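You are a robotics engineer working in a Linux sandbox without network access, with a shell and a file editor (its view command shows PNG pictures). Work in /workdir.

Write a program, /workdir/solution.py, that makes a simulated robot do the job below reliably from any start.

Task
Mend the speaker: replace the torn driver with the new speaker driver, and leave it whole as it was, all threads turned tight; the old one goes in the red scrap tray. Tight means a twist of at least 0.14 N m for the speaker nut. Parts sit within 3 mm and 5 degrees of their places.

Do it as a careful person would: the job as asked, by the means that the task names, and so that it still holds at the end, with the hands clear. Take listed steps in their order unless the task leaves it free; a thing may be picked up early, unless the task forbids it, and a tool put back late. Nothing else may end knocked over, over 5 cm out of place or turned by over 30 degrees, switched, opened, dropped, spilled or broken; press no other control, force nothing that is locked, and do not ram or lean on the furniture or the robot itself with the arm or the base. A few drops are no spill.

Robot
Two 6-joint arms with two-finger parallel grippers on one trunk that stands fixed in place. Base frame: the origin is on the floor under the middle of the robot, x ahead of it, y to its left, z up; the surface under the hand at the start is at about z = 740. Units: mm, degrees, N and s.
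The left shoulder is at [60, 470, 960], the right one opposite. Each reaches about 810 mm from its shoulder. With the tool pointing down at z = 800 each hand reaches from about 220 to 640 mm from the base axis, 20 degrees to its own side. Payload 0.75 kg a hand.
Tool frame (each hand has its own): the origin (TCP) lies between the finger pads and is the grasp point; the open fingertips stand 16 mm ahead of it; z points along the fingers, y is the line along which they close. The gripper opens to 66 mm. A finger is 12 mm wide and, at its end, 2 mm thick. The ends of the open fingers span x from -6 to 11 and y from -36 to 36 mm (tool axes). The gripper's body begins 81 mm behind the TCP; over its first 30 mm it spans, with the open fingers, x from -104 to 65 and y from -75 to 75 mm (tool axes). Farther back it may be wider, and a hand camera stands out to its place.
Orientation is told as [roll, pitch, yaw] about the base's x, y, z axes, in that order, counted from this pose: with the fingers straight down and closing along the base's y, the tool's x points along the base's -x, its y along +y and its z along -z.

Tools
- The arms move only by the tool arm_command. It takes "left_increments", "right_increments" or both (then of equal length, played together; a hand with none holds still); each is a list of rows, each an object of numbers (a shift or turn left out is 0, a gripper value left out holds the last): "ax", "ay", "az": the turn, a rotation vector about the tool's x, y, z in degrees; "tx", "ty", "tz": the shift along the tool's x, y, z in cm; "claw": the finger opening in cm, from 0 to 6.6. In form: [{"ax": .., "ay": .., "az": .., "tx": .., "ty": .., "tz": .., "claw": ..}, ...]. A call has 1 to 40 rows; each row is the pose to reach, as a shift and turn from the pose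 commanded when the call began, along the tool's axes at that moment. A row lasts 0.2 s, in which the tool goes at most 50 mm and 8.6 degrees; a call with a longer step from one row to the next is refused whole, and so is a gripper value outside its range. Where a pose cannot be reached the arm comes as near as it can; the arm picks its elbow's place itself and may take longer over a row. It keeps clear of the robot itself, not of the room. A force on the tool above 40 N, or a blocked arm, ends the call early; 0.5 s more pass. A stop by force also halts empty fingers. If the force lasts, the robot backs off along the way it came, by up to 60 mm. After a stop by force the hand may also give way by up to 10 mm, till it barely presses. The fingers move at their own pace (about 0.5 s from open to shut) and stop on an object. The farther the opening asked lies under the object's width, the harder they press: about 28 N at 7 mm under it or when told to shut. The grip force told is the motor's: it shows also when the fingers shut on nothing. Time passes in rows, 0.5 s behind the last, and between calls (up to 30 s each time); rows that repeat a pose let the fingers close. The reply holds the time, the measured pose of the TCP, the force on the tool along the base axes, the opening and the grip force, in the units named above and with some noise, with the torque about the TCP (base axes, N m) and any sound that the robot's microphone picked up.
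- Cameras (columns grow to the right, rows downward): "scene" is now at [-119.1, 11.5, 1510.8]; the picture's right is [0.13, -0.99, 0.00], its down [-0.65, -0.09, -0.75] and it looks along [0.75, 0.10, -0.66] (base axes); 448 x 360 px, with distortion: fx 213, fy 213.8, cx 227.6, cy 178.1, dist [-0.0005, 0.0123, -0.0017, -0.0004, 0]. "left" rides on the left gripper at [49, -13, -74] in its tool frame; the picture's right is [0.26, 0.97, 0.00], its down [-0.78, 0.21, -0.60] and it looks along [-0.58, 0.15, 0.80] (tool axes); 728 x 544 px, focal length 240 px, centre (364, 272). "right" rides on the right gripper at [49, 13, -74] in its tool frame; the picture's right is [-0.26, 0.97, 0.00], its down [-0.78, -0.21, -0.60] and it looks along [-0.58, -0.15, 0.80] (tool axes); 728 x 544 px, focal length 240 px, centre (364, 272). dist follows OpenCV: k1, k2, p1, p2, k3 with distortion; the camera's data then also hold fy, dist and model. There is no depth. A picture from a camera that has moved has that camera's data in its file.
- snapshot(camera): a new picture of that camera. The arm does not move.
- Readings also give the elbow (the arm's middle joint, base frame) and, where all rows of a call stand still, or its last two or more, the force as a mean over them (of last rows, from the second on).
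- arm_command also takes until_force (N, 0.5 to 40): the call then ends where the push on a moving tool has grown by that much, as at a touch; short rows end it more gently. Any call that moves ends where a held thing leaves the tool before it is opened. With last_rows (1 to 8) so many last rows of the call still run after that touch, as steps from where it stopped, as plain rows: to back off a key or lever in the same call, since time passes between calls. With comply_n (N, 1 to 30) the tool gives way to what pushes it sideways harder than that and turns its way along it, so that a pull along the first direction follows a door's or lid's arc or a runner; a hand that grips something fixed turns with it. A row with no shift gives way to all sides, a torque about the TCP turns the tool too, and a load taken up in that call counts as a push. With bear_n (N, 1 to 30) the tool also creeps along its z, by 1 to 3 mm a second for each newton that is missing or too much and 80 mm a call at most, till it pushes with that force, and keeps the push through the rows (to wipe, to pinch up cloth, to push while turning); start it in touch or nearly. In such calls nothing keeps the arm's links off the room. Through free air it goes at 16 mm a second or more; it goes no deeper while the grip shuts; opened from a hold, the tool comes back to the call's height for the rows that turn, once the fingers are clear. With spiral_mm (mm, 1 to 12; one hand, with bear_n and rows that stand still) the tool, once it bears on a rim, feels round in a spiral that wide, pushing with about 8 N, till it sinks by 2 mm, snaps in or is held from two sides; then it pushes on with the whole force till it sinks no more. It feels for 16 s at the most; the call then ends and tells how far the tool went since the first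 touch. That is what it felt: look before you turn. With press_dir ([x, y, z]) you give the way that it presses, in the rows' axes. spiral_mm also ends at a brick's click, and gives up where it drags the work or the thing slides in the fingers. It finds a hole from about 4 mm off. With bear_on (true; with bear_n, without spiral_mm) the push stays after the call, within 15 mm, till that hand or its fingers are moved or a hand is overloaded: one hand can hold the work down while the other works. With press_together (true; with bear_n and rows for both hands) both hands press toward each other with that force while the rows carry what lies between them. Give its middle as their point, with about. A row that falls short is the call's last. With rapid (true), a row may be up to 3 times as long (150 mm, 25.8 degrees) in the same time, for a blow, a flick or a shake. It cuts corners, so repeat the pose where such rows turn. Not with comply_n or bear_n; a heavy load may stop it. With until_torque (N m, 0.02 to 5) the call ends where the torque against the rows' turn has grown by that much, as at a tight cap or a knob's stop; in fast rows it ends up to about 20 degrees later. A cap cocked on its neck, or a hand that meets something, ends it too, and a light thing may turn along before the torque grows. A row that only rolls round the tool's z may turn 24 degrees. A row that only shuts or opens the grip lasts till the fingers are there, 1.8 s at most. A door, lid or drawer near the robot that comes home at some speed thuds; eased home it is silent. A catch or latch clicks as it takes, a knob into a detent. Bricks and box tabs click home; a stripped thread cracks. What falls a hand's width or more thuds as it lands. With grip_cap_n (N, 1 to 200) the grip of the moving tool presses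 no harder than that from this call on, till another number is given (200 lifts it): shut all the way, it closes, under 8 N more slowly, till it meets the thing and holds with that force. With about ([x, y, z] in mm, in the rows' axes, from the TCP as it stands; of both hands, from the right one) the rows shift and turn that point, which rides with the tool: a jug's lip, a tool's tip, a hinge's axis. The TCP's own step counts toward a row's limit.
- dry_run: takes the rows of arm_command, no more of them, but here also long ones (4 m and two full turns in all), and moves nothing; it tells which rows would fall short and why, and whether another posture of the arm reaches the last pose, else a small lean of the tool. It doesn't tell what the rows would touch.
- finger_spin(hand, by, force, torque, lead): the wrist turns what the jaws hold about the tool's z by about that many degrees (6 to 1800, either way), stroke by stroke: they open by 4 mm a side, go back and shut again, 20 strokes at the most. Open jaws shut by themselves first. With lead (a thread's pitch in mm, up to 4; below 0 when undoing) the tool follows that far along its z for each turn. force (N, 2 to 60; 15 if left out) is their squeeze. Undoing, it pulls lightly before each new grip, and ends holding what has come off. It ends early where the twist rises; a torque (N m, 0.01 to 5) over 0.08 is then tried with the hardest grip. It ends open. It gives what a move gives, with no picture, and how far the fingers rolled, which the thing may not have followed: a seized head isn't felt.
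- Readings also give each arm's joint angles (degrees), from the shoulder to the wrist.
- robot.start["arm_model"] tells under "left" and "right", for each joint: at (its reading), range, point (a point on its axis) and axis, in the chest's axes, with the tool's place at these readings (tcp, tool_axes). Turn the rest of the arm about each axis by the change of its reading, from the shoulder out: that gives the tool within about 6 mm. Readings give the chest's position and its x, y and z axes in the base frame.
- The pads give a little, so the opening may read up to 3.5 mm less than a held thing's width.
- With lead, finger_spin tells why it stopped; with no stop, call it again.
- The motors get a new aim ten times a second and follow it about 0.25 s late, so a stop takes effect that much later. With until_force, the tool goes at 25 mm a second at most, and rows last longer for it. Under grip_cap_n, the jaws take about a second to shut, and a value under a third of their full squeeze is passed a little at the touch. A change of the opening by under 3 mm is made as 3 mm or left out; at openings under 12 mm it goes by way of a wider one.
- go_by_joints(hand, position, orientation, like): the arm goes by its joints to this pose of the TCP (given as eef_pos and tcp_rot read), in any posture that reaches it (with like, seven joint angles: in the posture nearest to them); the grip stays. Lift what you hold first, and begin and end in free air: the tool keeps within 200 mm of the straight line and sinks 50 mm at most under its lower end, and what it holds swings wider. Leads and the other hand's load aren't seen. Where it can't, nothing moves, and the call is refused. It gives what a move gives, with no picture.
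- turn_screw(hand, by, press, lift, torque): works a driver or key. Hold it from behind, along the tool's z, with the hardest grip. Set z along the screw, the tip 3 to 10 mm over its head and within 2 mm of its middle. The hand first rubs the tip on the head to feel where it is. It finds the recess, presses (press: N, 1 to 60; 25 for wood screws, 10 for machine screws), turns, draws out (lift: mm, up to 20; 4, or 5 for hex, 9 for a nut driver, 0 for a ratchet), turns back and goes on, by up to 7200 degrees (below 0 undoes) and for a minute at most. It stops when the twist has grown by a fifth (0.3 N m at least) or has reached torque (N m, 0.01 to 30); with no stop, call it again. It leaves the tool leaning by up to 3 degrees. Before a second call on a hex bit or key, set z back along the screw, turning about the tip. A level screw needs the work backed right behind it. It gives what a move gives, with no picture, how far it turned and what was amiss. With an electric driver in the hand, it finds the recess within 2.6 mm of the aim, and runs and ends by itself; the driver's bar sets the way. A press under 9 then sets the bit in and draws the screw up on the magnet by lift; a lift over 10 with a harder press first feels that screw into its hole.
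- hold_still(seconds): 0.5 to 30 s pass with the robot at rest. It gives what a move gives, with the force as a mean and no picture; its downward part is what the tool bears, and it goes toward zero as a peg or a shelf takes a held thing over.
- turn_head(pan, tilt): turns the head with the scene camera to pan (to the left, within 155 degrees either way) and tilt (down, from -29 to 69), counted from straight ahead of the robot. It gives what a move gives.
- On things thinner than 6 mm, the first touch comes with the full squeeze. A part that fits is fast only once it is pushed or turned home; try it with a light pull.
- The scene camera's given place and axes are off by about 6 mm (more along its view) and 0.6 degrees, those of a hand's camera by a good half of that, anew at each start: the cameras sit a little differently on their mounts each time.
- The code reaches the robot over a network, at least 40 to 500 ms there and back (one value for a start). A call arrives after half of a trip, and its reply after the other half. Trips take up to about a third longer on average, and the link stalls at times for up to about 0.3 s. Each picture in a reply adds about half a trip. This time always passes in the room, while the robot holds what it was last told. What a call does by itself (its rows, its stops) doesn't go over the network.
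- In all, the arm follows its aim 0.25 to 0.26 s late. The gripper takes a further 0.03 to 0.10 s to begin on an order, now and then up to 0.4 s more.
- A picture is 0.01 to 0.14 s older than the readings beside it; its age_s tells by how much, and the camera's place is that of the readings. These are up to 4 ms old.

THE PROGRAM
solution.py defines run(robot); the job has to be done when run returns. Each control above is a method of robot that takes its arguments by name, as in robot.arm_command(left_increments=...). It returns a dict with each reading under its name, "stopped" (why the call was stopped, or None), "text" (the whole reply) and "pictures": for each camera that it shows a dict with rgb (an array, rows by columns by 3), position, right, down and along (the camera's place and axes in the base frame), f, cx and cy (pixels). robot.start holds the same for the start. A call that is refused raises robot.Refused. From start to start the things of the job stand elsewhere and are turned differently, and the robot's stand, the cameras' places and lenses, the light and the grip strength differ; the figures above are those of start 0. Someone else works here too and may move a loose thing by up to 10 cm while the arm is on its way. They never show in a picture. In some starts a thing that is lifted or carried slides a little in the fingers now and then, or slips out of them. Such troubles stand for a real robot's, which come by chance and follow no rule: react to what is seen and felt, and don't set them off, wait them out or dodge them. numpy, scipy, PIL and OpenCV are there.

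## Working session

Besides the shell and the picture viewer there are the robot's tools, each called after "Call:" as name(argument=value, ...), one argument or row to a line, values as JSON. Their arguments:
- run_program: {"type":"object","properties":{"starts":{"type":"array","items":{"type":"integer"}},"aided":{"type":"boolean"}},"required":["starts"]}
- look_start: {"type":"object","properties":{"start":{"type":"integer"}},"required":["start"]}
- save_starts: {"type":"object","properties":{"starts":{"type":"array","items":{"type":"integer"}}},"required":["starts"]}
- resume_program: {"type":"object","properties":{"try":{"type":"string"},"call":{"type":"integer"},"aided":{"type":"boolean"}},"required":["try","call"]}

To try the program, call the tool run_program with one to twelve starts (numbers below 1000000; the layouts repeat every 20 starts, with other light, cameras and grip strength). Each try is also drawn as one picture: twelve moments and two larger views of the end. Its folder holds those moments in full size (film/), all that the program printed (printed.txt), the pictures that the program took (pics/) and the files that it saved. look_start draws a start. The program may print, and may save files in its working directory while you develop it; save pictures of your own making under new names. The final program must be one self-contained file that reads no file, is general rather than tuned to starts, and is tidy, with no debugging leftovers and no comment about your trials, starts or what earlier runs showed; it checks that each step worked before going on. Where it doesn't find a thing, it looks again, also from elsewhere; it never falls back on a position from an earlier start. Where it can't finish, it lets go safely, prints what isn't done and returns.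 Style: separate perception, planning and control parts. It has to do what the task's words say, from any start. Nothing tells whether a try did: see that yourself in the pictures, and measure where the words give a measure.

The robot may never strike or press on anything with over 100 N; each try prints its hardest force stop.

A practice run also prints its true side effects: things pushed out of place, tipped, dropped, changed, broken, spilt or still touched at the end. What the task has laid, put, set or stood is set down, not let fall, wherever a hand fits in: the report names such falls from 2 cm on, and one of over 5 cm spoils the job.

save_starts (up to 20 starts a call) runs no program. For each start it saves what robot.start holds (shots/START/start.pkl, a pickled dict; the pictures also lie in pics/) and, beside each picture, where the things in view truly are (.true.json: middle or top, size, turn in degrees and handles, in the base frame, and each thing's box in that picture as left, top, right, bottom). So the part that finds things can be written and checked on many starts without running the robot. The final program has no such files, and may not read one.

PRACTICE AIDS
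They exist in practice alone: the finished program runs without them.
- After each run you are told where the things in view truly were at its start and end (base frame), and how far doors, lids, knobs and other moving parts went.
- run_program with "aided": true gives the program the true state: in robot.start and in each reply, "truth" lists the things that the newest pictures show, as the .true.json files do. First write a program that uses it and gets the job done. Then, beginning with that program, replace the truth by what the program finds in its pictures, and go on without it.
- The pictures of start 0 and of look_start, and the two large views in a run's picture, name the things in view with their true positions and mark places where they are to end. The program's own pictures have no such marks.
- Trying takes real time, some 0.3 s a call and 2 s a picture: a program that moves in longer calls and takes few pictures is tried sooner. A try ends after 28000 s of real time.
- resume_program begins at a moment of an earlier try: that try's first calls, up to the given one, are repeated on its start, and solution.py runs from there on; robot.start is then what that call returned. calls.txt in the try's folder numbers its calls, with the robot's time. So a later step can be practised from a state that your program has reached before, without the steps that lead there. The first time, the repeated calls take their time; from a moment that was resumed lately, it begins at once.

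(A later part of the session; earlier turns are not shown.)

```bash
cd /workdir; cat src/05_debug.py; grep -n "DBG" src/48_repair.py; cat build.sh 2>/dev/null; ls; cat NOTES* notes* 2>/dev/null | head -80
```

```text
import pickle, time, os, traceback
_LOG = open('log.txt', 'w')
_T0 = time.time()
def note(*a):
    print(*a, file=_LOG); _LOG.flush()
def extra(rep):
    return ' | '.join(l.split('; the commanded')[0] for l in rep['text'].split('\n') if not l.startswith(('left_', 'right_', 'chest', 'head pan', 'time:', 'stops so far')) and 'joints allow' not in l)
def things(rep):
    return [(t['name'].replace('speaker ',''), t['centre'], t['yaw'], t['tilt']) for t in rep.get('truth') or [] if 'centre' in t and not any(w in t['name'] for w in ('leaflet', 'board', 'tray'))]
np.set_printoptions(precision=2,suppress=True,linewidth=220)
_N=[0]
def show(view,hand,thing,outline,match,screens,text):
    _N[0]+=1;n=_N[0]
    note(f"SEE {n} {hand.side[0]} {thing.name} n={match.count} share={match.share:.2f} {text}")
    im=view.raw[0]['rgb'][:,:,::-1].copy()
    P,nn,s,f=edge_shifts(view,outline,match.pose,2.5,screens)
    if len(P):
        for q,a,b in zip(view.project(P),f,s): cv2.circle(im,(int(q[0]*8),int(q[1]*8)),9,(0,0,255) if not a else (0,255,0) if abs(b)<1 else (0,200,255),-1,cv2.LINE_AA,3)
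    im=cv2.rotate(im,cv2.ROTATE_180);cv2.putText(im,f"{n} {thing.name} {match.share:.2f}",(5,22),0,0.7,(0,255,255),2)
    cv2.imwrite(f'see{n:03d}.jpg',im,[cv2.IMWRITE_JPEG_QUALITY,80])
def verify(view,hand,thing):
    name={'speaker':'speaker body','grille':'speaker grille','clamp plate':'driver clamp','nut':'speaker nut','new driver':'speaker driver'}.get(thing.name,thing.name)
    T=[t for t in view.raw[2] or [] if t['name']==name and 'centre' in t]
    e=''
    if T:
        t=min(T,key=lambda t:np.linalg.norm(t['centre'][:2]-thing.pose.p[:2]));e=f"err {(thing.pose.p[:2]-t['centre'][:2]).round(1)} {0 if thing.round else wrap(thing.pose.yaw-t['yaw'],180):.1f}"
    note(f"    at {thing.pose.p.round(1)} {thing.pose.yaw:.1f} off {hand.offset.round(1)} {e}")
RESUME=None
STOP=99
HOOK=None
_C=[0]
def calls(): return _C[0]
class Counted:
    def __init__(s,r):
        s.r=r;s.start=pickle.load(open(os.path.dirname(RESUME)+'/start.pkl','rb')) if RESUME else r.start;s.Refused=r.Refused
        pickle.dump(s.start,open('start.pkl','wb'))
    def __getattr__(s,k):
        f=getattr(s.r,k)
        def g(**a):
            rep=f(**a);_C[0]+=1;s.last=rep;return rep
        return g
class _P(pickle.Pickler):
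    def persistent_id(s,o):
        if isinstance(o,Counted): return 'robot'
        if isinstance(o,type) and globals().get(o.__name__) is o and o.__module__==Pose.__module__: return o.__name__
        if isinstance(o,Outline):
            for k in ('CLOSED','PLATED','BARE','GRILLE','PLATE','NUT','DRIVER','TORN','TRAY'):
                if globals()[k] is o: return k
def restore(robot,repair):
    if not RESUME:
        if HOOK: exec(open(HOOK).read(),dict(globals(),repair=repair,robot=robot,kit=repair.kit))
        return 0,repair
    class U(pickle.Unpickler):
        def persistent_load(s,k): return robot if k=='robot' else globals()[k]
    i,c,n,r=U(open(RESUME,'rb')).load();_C[0]=c;_N[0]=n
    for k,v in vars(repair).items(): vars(r).setdefault(k,v)
    for a,b in zip(r.kit.things,repair.kit.things):
        k=a.shapes.index(a.shape) if 'shapes' in vars(a) else 0;o=a.outline
        for key in vars(b.shape): vars(a).pop(key,None)
        for key,v in vars(b).items():
            if key in('shapes','weight') or key not in vars(a): setattr(a,key,v)
        a.shape=a.shapes[k]
        if a is r.kit.speaker: a.shape.outline=o
    if r.bench and not hasattr(r.bench,'taken'): r.bench.taken=cv2.morphologyEx(r.bench.board-r.bench.free,cv2.MORPH_OPEN,np.ones((9,9),np.uint8))
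    if r.bench and not hasattr(r.bench,'inset'): r.bench.inset=CELL*distance_transform_edt(np.pad(r.bench.board,1))[1:-1,1:-1]
    if r.kit.nuts[0] not in r.peaks: r.peaks={n:[] for n in r.kit.nuts}
    for a,b in zip(r.hands,repair.hands):
        for k,v in vars(b).items(): vars(a).setdefault(k,v)
    r.left.partner,r.right.partner=r.right,r.left
    r.left.link=r.right.link=r.sight.link=r.link
    if int(RESUME.split('/')[3][:3])<48: i+=(i>5)+(i>13)
    if HOOK: exec(open(HOOK).read(),dict(globals(),repair=r,robot=robot,kit=r.kit))
    return i,r
def sync(repair,robot):
    for h in repair.hands: h.absorb(robot.r.start);h.lag=np.zeros(6)
    robot.last=robot.r.start
def checkpoint(i,first,name,repair):
    if i<first or i>STOP: return False
    WATCH[1:]=[v for k,v in (('new driver','speaker driver'),('both hands','speaker driver'),('grille','speaker grille'),('speaker back','speaker grille'),('nut','speaker nut'),('nut','driver clamp'),('plate','driver clamp'),('torn','torn driver')) if k in name]
    DROPS.update(used=0,kit=repair.kit)
    note(f"==== STEP {i} {name} call {calls()} real {time.time()-_T0:.0f} cpu {time.process_time():.0f}")
    with open(f'ck{i:02d}.pkl','wb') as f: _P(f).dump((i,calls(),_N[0],repair))
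    return True
TNAME={'speaker':'speaker body','grille':'speaker grille','clamp plate':'driver clamp','nut':'speaker nut','new driver':'speaker driver'}
def truth_now(rep,part):
    T=rep.link.robot.last.get('truth') or []
    B=[t for t in T if t['name']=='speaker body'];P=[t for t in T if t['name']==TNAME.get(part.name,part.name)]
    if not B or not P: return ''
    b=Pose.level([*B[0]['centre'][:2],BOARD],rep.kit.speaker.pose.yaw+wrap(B[0]['yaw']-rep.kit.speaker.pose.yaw,180))
    P=[(b.local(np.array(t['centre'])-UP*part.height/2)-part.seat.p,t) for t in P]
    d,t=min(P,key=lambda x:np.linalg.norm(x[0]))
    return f"true {d.round(1)} yaw {t['yaw']} tilt {t['tilt']} body {B[0]['centre']} {B[0]['yaw']} {B[0]['tilt']}"

WATCH=['speaker body']
def brief(rep):
    return ' '.join(f"<{t['name'].split()[-1]} {' '.join(str(round(v,1)) for v in t['centre'])} y{t['yaw']} t{t['tilt']}>" for t in rep.get('truth') or [] if t['name'] in WATCH and 'centre' in t)

DROPS=dict(rate=0.0,per_step=1,used=0,rng=np.random.default_rng(0),names=None,busy=False,near=1e9,kit=None)
def maybe_drop(hand,commands,opening,options):
    D=DROPS;t=hand.held
    if D['busy'] or not D['rate'] or t is None or t.seated or t.weight>2 or opening is not None or options or len(commands)<6 or D['used']>=D['per_step'] or hand.lift!=t.weight: return
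    if D['names'] and t.name not in D['names']: return
    sp=D['kit'].speaker
    for k in range(1,len(commands)-2):
        at=hand.chain.pose(commands[k]+hand.offset)@hand.hold
        fast=np.abs(commands[k]-commands[k-1]).max()>1.5
        if at.p[2]>BOARD+8 and (sp.pose is None or sp.solid.gaps(sp.pose,[*at.p[:2],BOARD+1])<D['near']) and D['rng'].random()<D['rate']*(1 if fast else 0.15):
            D['busy']=True;D['used']+=1
            try:
                hand.send(commands[:k]);hand.held=None;hand.lift=0.0
                hand.send(commands[k:k+2],t.width+14);hand.send([hand.q+hand.lag]*4)
            finally: D['busy']=False
            note('==== FORCED DROP',t.name,at.p.round(),'speaker frame',sp.pose and sp.pose.local(at.p).round(),'call',calls(),'real',round(time.time()-_T0))
            raise Slipped(t,hand.pose@hand.hold)
199:            note("   XERR", (hand.pose.local(centre) - [PAD, 0, 0]).round(1))  # DBG
212:        note("   proud", round(nut.proud, 2), "twist", round(hand.twist, 2))  # DBG
250:            note("PULL", round(rise, 1), hand.force)  # DBG
363:        note("STAGE", ledge, nudge, goal.step_to(self.left.pose).round(1), self.left.force, truth_now(self, part))  # DBG
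485:        note("WRING", round(drag, 3), np.round(twists, 2), round(peak, 3))  # DBG
613:            note("TROUBLE", caught, "" if isinstance(caught, Trouble) else traceback.format_exc())  # DBG
618:    robot = Counted(robot)  # DBG
620:    first, repair = restore(robot, repair)  # DBG
623:        if not checkpoint(index, first, name, repair):  # DBG
624:            continue  # DBG
__pycache__
b.sh
cl.sh
dev
final.sh
lg.sh
lg2.sh
pics
runs
shots
sl.sh
solution.py
src
src_bak1
src_bak10
src_bak11
src_bak12
src_bak13
src_bak14
src_bak2
src_bak3
src_bak4
src_bak5
src_bak6
src_bak7
src_bak8
src_bak9
start0
```

```bash
cd /workdir; python3 dev/wr.py 038 039 | cut -c1-170 | head -120
```

```text
start120 12 33.3 0.092 0.168 0 3:8 7:10 10:14 12:14 15:14 16:20 17:17 18:14 18:12 18:19 17:15 18:13 18:8
start120 12 33.3 0.092 0.224 14 14:8 15:13 15:18 16:21 17:24 17:23
start120 12 32.7 0.092 0.221 15 15:-5 15:11 16:14 16:24 17:25 17:18
start120 13 32.9 0.092 0.18 0 4:8 7:8 11:2 14:8 18:13 20:12 24:10 27:8 30:12 34:12 37:16 40:14 43:10 46:16 49:17 52:21
start120 13 33.0 0.092 0.231 57 61:17 63:22 62:21 62:16 62:9 62:7 63:11 63:22 63:24 65:24
start120 13 32.9 0.092 0.245 66 66:24 67:21 69:29
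start121 12 33.4 0.116 0.123 0 4:3 7:3 9:7 9:2 10:7 10:-1 10:-8 10:4 11:12 12:12 14:13 16:8 17:14 17:14 17:7 17:9 17:5 18:-3 18:-2 17:11
start121 12 32.9 0.116 0.152 18 18:11 18:3 18:-3 18:10 18:18 18:17 18:8 19:14 19:14 19:7 19:-3 19:-3 19:5 19:11 19:14 19:20
start121 12 33.2 0.116 0.185 23 24:15 26:16 27:21 27:17 27:14 27:13 27:8 28:0 28:9 28:13 27:22 28:20
start121 12 33.0 0.116 0.168 28 28:17 28:14 29:14 29:7 29:6 29:3 29:-3 29:8 29:16 30:17 30:17 30:16
start121 13 32.7 0.116 0.022 0 3:-4 7:3 11:-1 14:4 17:1 21:-2 24:3 28:-2
start121 13 33.8 0.116 0.183 36 40:-4 43:4 47:-2 51:4 53:3 57:4 60:8 63:9 66:7 70:1 73:5 77:10 80:9 82:14 85:14 89:13 91:13 94:13 97:10 100:19 103:21 105:15 109:6 111:11
start121 13 33.1 0.116 0.206 111 111:25 111:22 111:16 111:7 111:10 111:4 112:-4 112:8 112:19 112:17 112:21 112:17
start121 13 32.8 0.116 0.22 112 112:25 112:21 112:19 112:14 113:7 113:3 113:-7 112:5 112:11 112:14 112:13 112:-6
start123 12 33.0 0.06 0.188 0 4:4 8:10 11:7 12:4 12:5 13:-1 13:3 15:13 16:16 18:21 20:20 21:16 21:20 21:18 22:5 22:12 22:1 22:9 22:17
start123 12 31.9 0.06 0.231 23 23:17 23:23 22:24 23:16 23:15 23:9 23:4 23:6 23:13 23:22 23:22 24:26
start123 13 32.7 0.06 0.229 0 4:2 7:7 11:4 14:3 18:-4 22:2 25:10 29:8 32:7 36:4 40:6 43:5 47:7 51:2 54:7 57:15 60:7 64:15 67:10 71:16 75:8 78:14 82:15 85:17 88:20 91:22 9
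start123 13 33.0 0.06 0.225 94 94:20 96:18 98:24 100:26
start124 12 33.1 0.084 0.194 0 3:8 5:8 5:6 6:8 8:8 11:2 14:10 16:8 19:9 20:21 23:25 23:12 24:14 24:11 24:16 24:6 24:-2 24:6 25:19 25:22
start124 12 32.9 0.084 0.197 25 25:17 25:22 25:18 25:12 26:11 26:10 26:8 26:3 26:10 26:17 26:19 26:23
start124 13 32.9 0.084 0.193 0 3:3 7:7 11:2 14:2 18:4 22:6 26:5 30:5 32:4 36:5 40:7 43:5 47:4 51:7 54:5 58:7 61:13 65:12 69:6 72:5 76:3 80:15 83:14 86:19 90:17 93:19 96:2
start124 13 32.5 0.084 0.243 100 100:23 101:26 104:25
start126 12 33.1 0.069 0.174 0 4:3 6:2 6:6 7:7 7:4 9:1 13:7 16:10 17:12 20:16 22:21 22:14 22:6 23:-3 23:0 23:-2 23:9 23:24 24:17
start126 12 32.9 0.069 0.218 23 24:20 24:22 24:23 24:16 24:7 25:6 25:2 24:4 25:21 25:17 25:20 25:17
start126 12 32.8 0.069 0.185 25 26:2 26:-2 26:-2 26:-4 26:9 26:18 26:20 26:16 26:20 27:6 27:10 26:0 26:-3 26:13 27:15 27:10 27:19
start126 13 32.8 0.069 0.159 0 3:3 7:5 10:8 14:6 17:5 21:0 24:8 28:7 31:9 34:7 38:11 41:12 45:11 48:12 51:15 55:16 58:17 61:15 65:13 68:14 71:15
start126 13 33.0 0.069 0.23 67 67:1 67:5 67:17 69:15 72:12 75:22 78:21 81:21 83:23 86:26
start126 13 32.9 0.069 0.227 87 87:22 89:25 89:20
start129 12 31.9 0.067 0.206 0 3:10 6:10 9:10 12:7 15:16 17:25 19:18 19:19 19:18 19:8 19:10 19:5 19:12
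start129 12 31.7 0.067 0.226 20 20:12 21:22 20:15 21:21 21:11 21:6 21:7 21:7 21:8 21:20 21:23 22:25
start129 13 33.0 0.067 0.211 0 3:4 7:1 11:5 15:7 19:9 22:11 26:15 30:9 33:15 37:17 41:14 44:15 47:15 50:18 54:19 57:27
start129 13 33.4 0.067 0.231 59 59:11 59:24 61:24 64:21
start131 12 33.1 0.075 0.221 0 4:2 7:1 8:8 11:5 14:6 17:9 19:10 23:6 25:2 27:19 30:22 31:25
start131 12 33.4 0.075 0.211 31 32:20 32:15 32:22 32:19 32:18 33:13 33:9 33:-1 33:7 33:17 33:25 33:21
start131 13 33.0 0.075 0.209 0 5:1 9:3 13:5 16:0 20:0 24:9 28:1 32:9 35:5 35:7 36:9 39:6 42:7 46:14 50:10 52:14 56:14 59:16 63:18 66:21 70:18 73:19 75:20 79:22 82:21
start131 13 32.8 0.075 0.266 81 81:21 82:16 82:8 82:1 82:6 82:22 82:30 84:28
start132 12 32.6 0.088 0.212 0 4:-1 8:7 13:7 17:4 20:12 24:12 24:20 24:11 25:-3 25:-2 25:15 26:17 27:14 28:19 28:25 29:19
start132 12 32.9 0.088 0.219 29 29:15 30:22 30:15 30:13 30:6 30:4 30:1 30:3 30:6 30:13 30:28 31:24
start132 13 32.4 0.088 0.184 0 4:0 8:-2 12:1 17:4 21:3 24:7 27:5 30:9 34:7 38:10 42:13 45:12 48:13 51:14 55:20 57:18 61:6 64:21 68:11 71:22 74:22
start132 13 33.4 0.088 0.264 73 73:21 75:13 78:10 80:28 80:28 80:23
start135 12 33.0 0.077 0.092 0 4:3 7:6 10:3 13:5 17:1 20:4 23:8 26:7 29:13 30:3 30:5 31:13 31:5 31:7 31:-5 31:6 32:13 32:4 33:11
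start135 12 32.8 0.077 0.166 33 33:23 34:16 34:11 34:6 35:11 35:7 35:1 35:-4 35:5 35:16 35:18 36:15
start135 12 33.0 0.077 0.2 37 37:7 37:2 37:9 37:16 38:21 38:20 38:19 38:16 38:12 38:11 38:6 38:3 38:10 38:18 39:24
start135 12 32.7 0.077 0.205 39 39:21 40:22 40:17 40:16 40:13 40:11 40:2 40:11 40:20 41:24 41:18 41:16
start135 13 32.7 0.077 0.206 0 3:6 7:5 10:2 13:4 17:8 20:4 24:8 27:4 31:5 34:8 37:10 41:13 44:10 47:16 50:13 53:22 56:18 59:20 62:19 64:20 66:23 69:18
start135 13 33.0 0.077 0.197 70 70:16 70:12 70:10 70:7 70:5 70:9 71:23 73:21 75:15 76:17 75:10 75:-6
start138 12 32.7 0.096 0.182 0 3:5 3:-1 4:2 7:6 10:-3 14:6 16:9 18:14 21:19 23:16 25:19 26:16 27:12 27:7 27:9 27:4 27:-2 27:8
start138 12 32.8 0.096 0.226 28 28:20 28:25 28:22
start138 13 32.5 0.096 0.192 0 3:5 7:9 10:6 13:10 16:14 20:5 23:12 26:10 30:14 33:14 36:14 39:7 42:17 45:17 47:23
start138 13 33.0 0.096 0.243 49 49:21 51:19 55:22 56:24 58:26
start139 12 29.2 0.091 0.2 0 2:7 5:9 8:0 11:10 13:16 15:15 16:21 17:19 16:20 17:12 17:11 17:5 17:6 17:5 17:14 18:18
start139 12 29.1 0.091 0.195 17 17:9 18:15 18:19 18:14 19:15 19:11 19:6 19:8 19:7 19:9 19:14 19:18 20:26
start139 13 29.1 0.091 0.043 0 4:-1 7:2 11:4 14:3 17:0 21:5 25:8 28:-2
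start139 13 29.1 0.091 0.164 38 42:2 45:4 48:7 52:-3 54:6 58:7 61:8 65:13 68:11 72:12 75:15 77:14 81:17 84:14 87:18 89:13 91:18 94:14
start139 13 29.5 0.091 0.221 89 88:5 88:3 89:15 91:16 94:17 97:20 99:24 102:21 104:22
start139 13 29.0 0.091 0.203 108 108:21 108:20 108:15 108:9 108:8 108:5 108:3 108:5 108:18 108:22 108:18 108:20
start140 12 33.3 0.094 0.158 0 4:6 8:6 12:5 16:6 20:6 22:5 22:4 23:0 23:-6 23:2 24:8 26:9 29:11 31:11 31:18 31:14 31:5 31:-1 31:3 31:8 31:11 31:26 32:10
start140 12 33.5 0.094 0.189 32 32:11 32:12 32:3 32:2 32:12 32:22 32:18 33:17 33:13 33:14 34:12 34:-1 34:11 34:11 34:8 34:5
start140 12 33.2 0.094 0.226 34 34:12 34:13 34:3 34:0 34:12 34:16 34:22 34:17 35:25 35:7 35:12 35:2 35:5 35:19 35:24 35:20 35:25
start140 13 33.2 0.094 0.228 0 3:3 7:7 10:11 14:8 17:8 21:11 23:6 27:12 30:13 32:15 35:13 38:17 41:19 44:24 47:25
start140 13 33.2 0.094 0.216 46 47:15 47:-4 47:8 47:-1 47:2 46:5 48:19 51:2 53:11 55:16 58:13 61:17 63:5 66:12 70:19 72:22 75:24 77:18 80:19
start142 12 32.5 0.093 0.17 0 4:2 7:4 11:5 14:-6 17:8 20:15 22:13 25:14 26:18 26:20 27:12 27:12 27:2 27:3 27:-3 27:8 28:18
start142 12 32.9 0.093 0.208 28 28:21 28:21 29:15 29:10 29:6 29:9 29:0 29:0 29:10 29:22 30:22 30:19
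start142 12 33.0 0.093 0.187 30 30:14 29:19 30:23 30:15 30:14 30:13 31:10 31:3 31:4 31:4 31:12 31:19
start142 13 32.6 0.093 0.044 0 4:3 7:0 10:1 13:6 17:2 20:4 23:7 27:3
start142 13 32.8 0.093 0.138 62 65:17 68:15 72:10 75:11 78:7 80:7 83:5 87:11 90:7 94:9 97:12 99:8
start142 13 33.2 0.093 0.23 100 100:16 100:22 101:24 101:24
start142 13 32.6 0.093 0.192 97 97:4 100:5 103:5 106:11 109:14 112:15 114:11 117:6 120:15 123:15 126:21 128:18 131:19 134:20 136:16
start143 12 33.0 0.085 0.125 0 4:4 8:5 11:9 14:10 17:9 18:6 18:15 18:2 18:0 19:-1 19:2 19:14 20:13 20:10 20:13
start143 12 32.9 0.085 0.158 21 21:19 21:13 22:15 21:9 21:5 21:-1 21:-6 21:13 22:15 22:16 22:12 22:3
start143 12 32.7 0.085 0.171 23 23:18 23:14 24:15 24:8 24:0 24:2 24:-1 24:8 24:16 25:17 25:18 25:13
start143 12 32.6 0.085 0.198 25 25:24 25:16 25:20 25:15 25:12 25:7 25:2 25:-1 25:10 25:15 25:13 25:3
start143 13 32.8 0.085 0.02 0 4:1 8:4 12:-1 16:3 20:1 23:-1 27:1 31:4
start143 13 32.8 0.085 0.213 38 42:1 46:4 49:7 53:0 55:10 59:8 62:7 65:6 68:13 71:17 74:15 77:14 80:22 83:20 86:22 89:19 91:22 94:23 94:6 97:11
start143 13 32.5 0.085 0.203 98 98:11 99:17 99:22 99:19 99:14 99:8 99:-2 99:6 99:3 99:21 99:19 100:21
start145 12 33.3 0.083 0.123 0 3:1 7:3 11:3 15:5 18:2 21:10 25:7 28:11 31:10 33:16 35:11 36:10 37:8 36:10 36:3 37:-1 37:4 37:10 38:13 39:11
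start145 12 33.3 0.083 0.157 38 38:0 39:5 39:13 39:18 39:13 40:16 40:13 40:10 41:3 41:-7 40:0 40:-4 40:6 40:13
start145 12 32.7 0.083 0.145 41 40:3 40:-1 40:-1 40:1 41:13 41:16 42:14 41:11 42:6 42:1 42:-1 42:-3 42:8 42:10 43:14 43:14
start145 12 33.1 0.083 0.125 42 42:13 43:6 43:2 43:-3 43:5 43:16 44:12 44:8 44:11 44:5 44:-2 44:0 45:10 44:13 44:15 45:8 45:4
start145 12 33.2 0.083 0.243 45 46:16 45:6 45:9 45:4 45:3 45:18 45:31 46:25
start145 13 33.2 0.083 0.044 0 4:1 8:1 11:-1 15:6 19:1 22:5 25:-2 27:10
start145 13 33.0 0.083 0.176 26 29:9 33:-1 36:10 40:8 44:8 47:11 50:11 54:14 57:9 61:11 64:19 68:16 71:16 74:19 78:16 80:18
start145 13 33.1 0.083 0.242 81 81:18 84:18 85:24 88:30
start145 13 33.3 0.083 0.233 85 85:7 85:15 85:17 88:21 90:24 93:25
start147 12 33.5 0.089 0.165 0 4:9 7:5 9:2 9:2 10:2 10:5 10:3 13:6 16:10 18:18 21:13 23:19 24:14 25:16 25:17 26:8 26:1 26:-2 26:-4 26:-2
start147 12 33.1 0.089 0.157 27 27:17 27:20 28:10 28:8 28:6 28:6 28:3 28:8 29:11 29:13 29:10 30:15
start147 12 33.0 0.089 0.177 29 29:8 30:17 30:13 31:6 30:5 30:11 30:1 30:-5 31:3 31:11 31:22 32:13 32:19
start147 12 33.0 0.089 0.16 32 32:7 32:21 33:15 33:11 33:11 33:8 34:-3 34:-6 34:4 34:4 34:14 34:8
start147 13 32.9 0.089 0.026 0 4:2 8:-4 12:-3 16:-1 20:-2 24:-4 27:6 30:6
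start147 13 33.2 0.089 0.165 44 47:3 51:5 54:7 58:11 62:5 65:0 68:8 72:3 75:7 79:5 82:7 86:1 90:5 92:12 96:6 100:6 103:6 106:10 110:7 113:14 116:23 119:6 122:13 126:7 128
start147 13 32.5 0.089 0.192 144 144:16 144:11 144:8 144:5 144:1 144:13 144:15 144:17 144:23 145:18 145:10 145:10
start147 13 33.2 0.089 0.242 148 149:20 152:24 152:29
start150 12 33.2 0.077 0.205 0 3:6 6:12 10:10 13:5 16:15 18:19 20:23 20:20 21:16 21:8 21:6 21:2 21:10
start150 12 32.7 0.077 0.229 22 22:22 23:17 23:20 23:10 23:9 23:12 23:0 23:17 23:25 24:27
start150 13 32.8 0.077 0.041 0 4:4 8:5 11:4 15:2 18:3 22:2 25:5 29:6
start150 13 32.8 0.077 0.214 31 33:9 36:3 39:12 43:9 45:12 48:10 52:7 55:9 58:19 61:15 64:19 67:23 71:20 74:21 77:23
start150 13 32.8 0.077 0.261 81 81:22 84:27 87:30
start153 12 33.0 0.065 0.222 0 4:6 8:17 11:23 13:18 13:12 13:15 13:9 13:7 13:11 14:19 14:21 15:21 15:24
start153 12 32.9 0.065 0.201 10 10:14 11:19 12:21 14:18 15:21 14:21 15:-2 15:13 15:10 15:3 15:9 15:16
start153 13 33.3 0.065 0.15 0 4:0 8:4 13:1 17:6 21:4 25:12 29:8 32:4 36:10 39:7 43:13 46:20 50:12 53:14 57:16 59:11 62:7 62:16 62:7 62:3 62:11
start153 13 32.0 0.065 0.231 59 59:6 61:17 64:5 66:19 69:25 72:25
start153 13 32.2 0.065 0.213 75 77:20 77:23 77:21 79:9 82:13 84:12 84:11 84:5 85:10 87:15 90:14 93:11
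start154 12 33.3 0.066 0.033 0 4:4 7:5 9:-5 9:5 10:-1 10:4 10:-4 10:8
start154 12 33.0 0.066 0.144 10 10:4 12:10 13:18 13:15 14:10 14:7 15:7 14:4 14:-2 15:-6 15:6 15:11 16:16
start154 12 32.8 0.066 0.148 14 14:1 15:10 16:17 16:16 17:8 18:3 18:7 18:-3 18:-3 18:3 19:12 18:13 19:18
start154 12 32.9 0.066 0.135 19 20:3 20:2 20:-7 20:6 20:15 21:11 21:14 22:9 22:5 23:2 23:3 23:-10 23:-3 23:6 24:8 24:15
start154 12 32.9 0.066 0.15 25 25:18 26:11 26:4 26:0 26:1 27:2 27:6 27:10 27:13 28:12 28:19 29:5
start154 12 32.5 0.066 0.141 28 29:14 29:13 30:14 30:5 30:7 30:4 30:-3 30:3 31:10 31:14 31:11 31:10
start154 12 33.1 0.066 0.171 31 31:15 32:18 33:17 33:7 32:4 33:6 33:4 33:10 33:2 33:6 33:13 34:11
start154 13 33.0 0.066 0.044 0 4:6 9:1 13:4 17:0 21:9 25:-2 30:2 34:6
start154 13 33.2 0.066 0.178 42 46:8 50:4 53:9 56:12 60:14 63:14 67:9 70:18 74:12 77:13 80:12 83:19 86:17 86:17 86:14
start154 13 31.7 0.066 0.226 85 86:24 88:15 91:18 94:18 97:23 99:28
start154 13 33.0 0.066 0.25 103 104:28 105:27 105:20
start156 12 33.0 0.084 0.214 0 2:3 3:10 3:0 4:6 6:8 9:13 11:10 13:14 15:16 17:23 17:25 18:16 18:20 18:19 18:15 18:2 18:9
start156 12 33.3 0.084 0.234 18 19:21 20:23 20:27
start156 13 33.3 0.084 0.158 0 3:9 7:1 10:4 13:6 16:4 20:7 23:8 27:9 30:11 33:9 37:13 41:13 44:11 48:18 51:14 54:14 57:14 60:16 63:18
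start156 13 32.7 0.084 0.233 67 69:20 72:18 74:27 77:20 80:24
start156 13 33.3 0.084 0.236 80 80:10 80:6 80:7 80:20 80:24 81:27
start157 12 33.2 0.078 0.165 0 3:7 5:12 8:7 11:14 12:11 14:18 17:15 17:17 18:14 18:6 17:3 18:4 18:-1 18:2
start157 12 33.1 0.078 0.196 17 18:12 18:8 18:6 18:2 18:4 18:9 19:18 19:20 19:20 20:17 20:15 20:19 20:4 20:8 20:6 20:14 20:23
```

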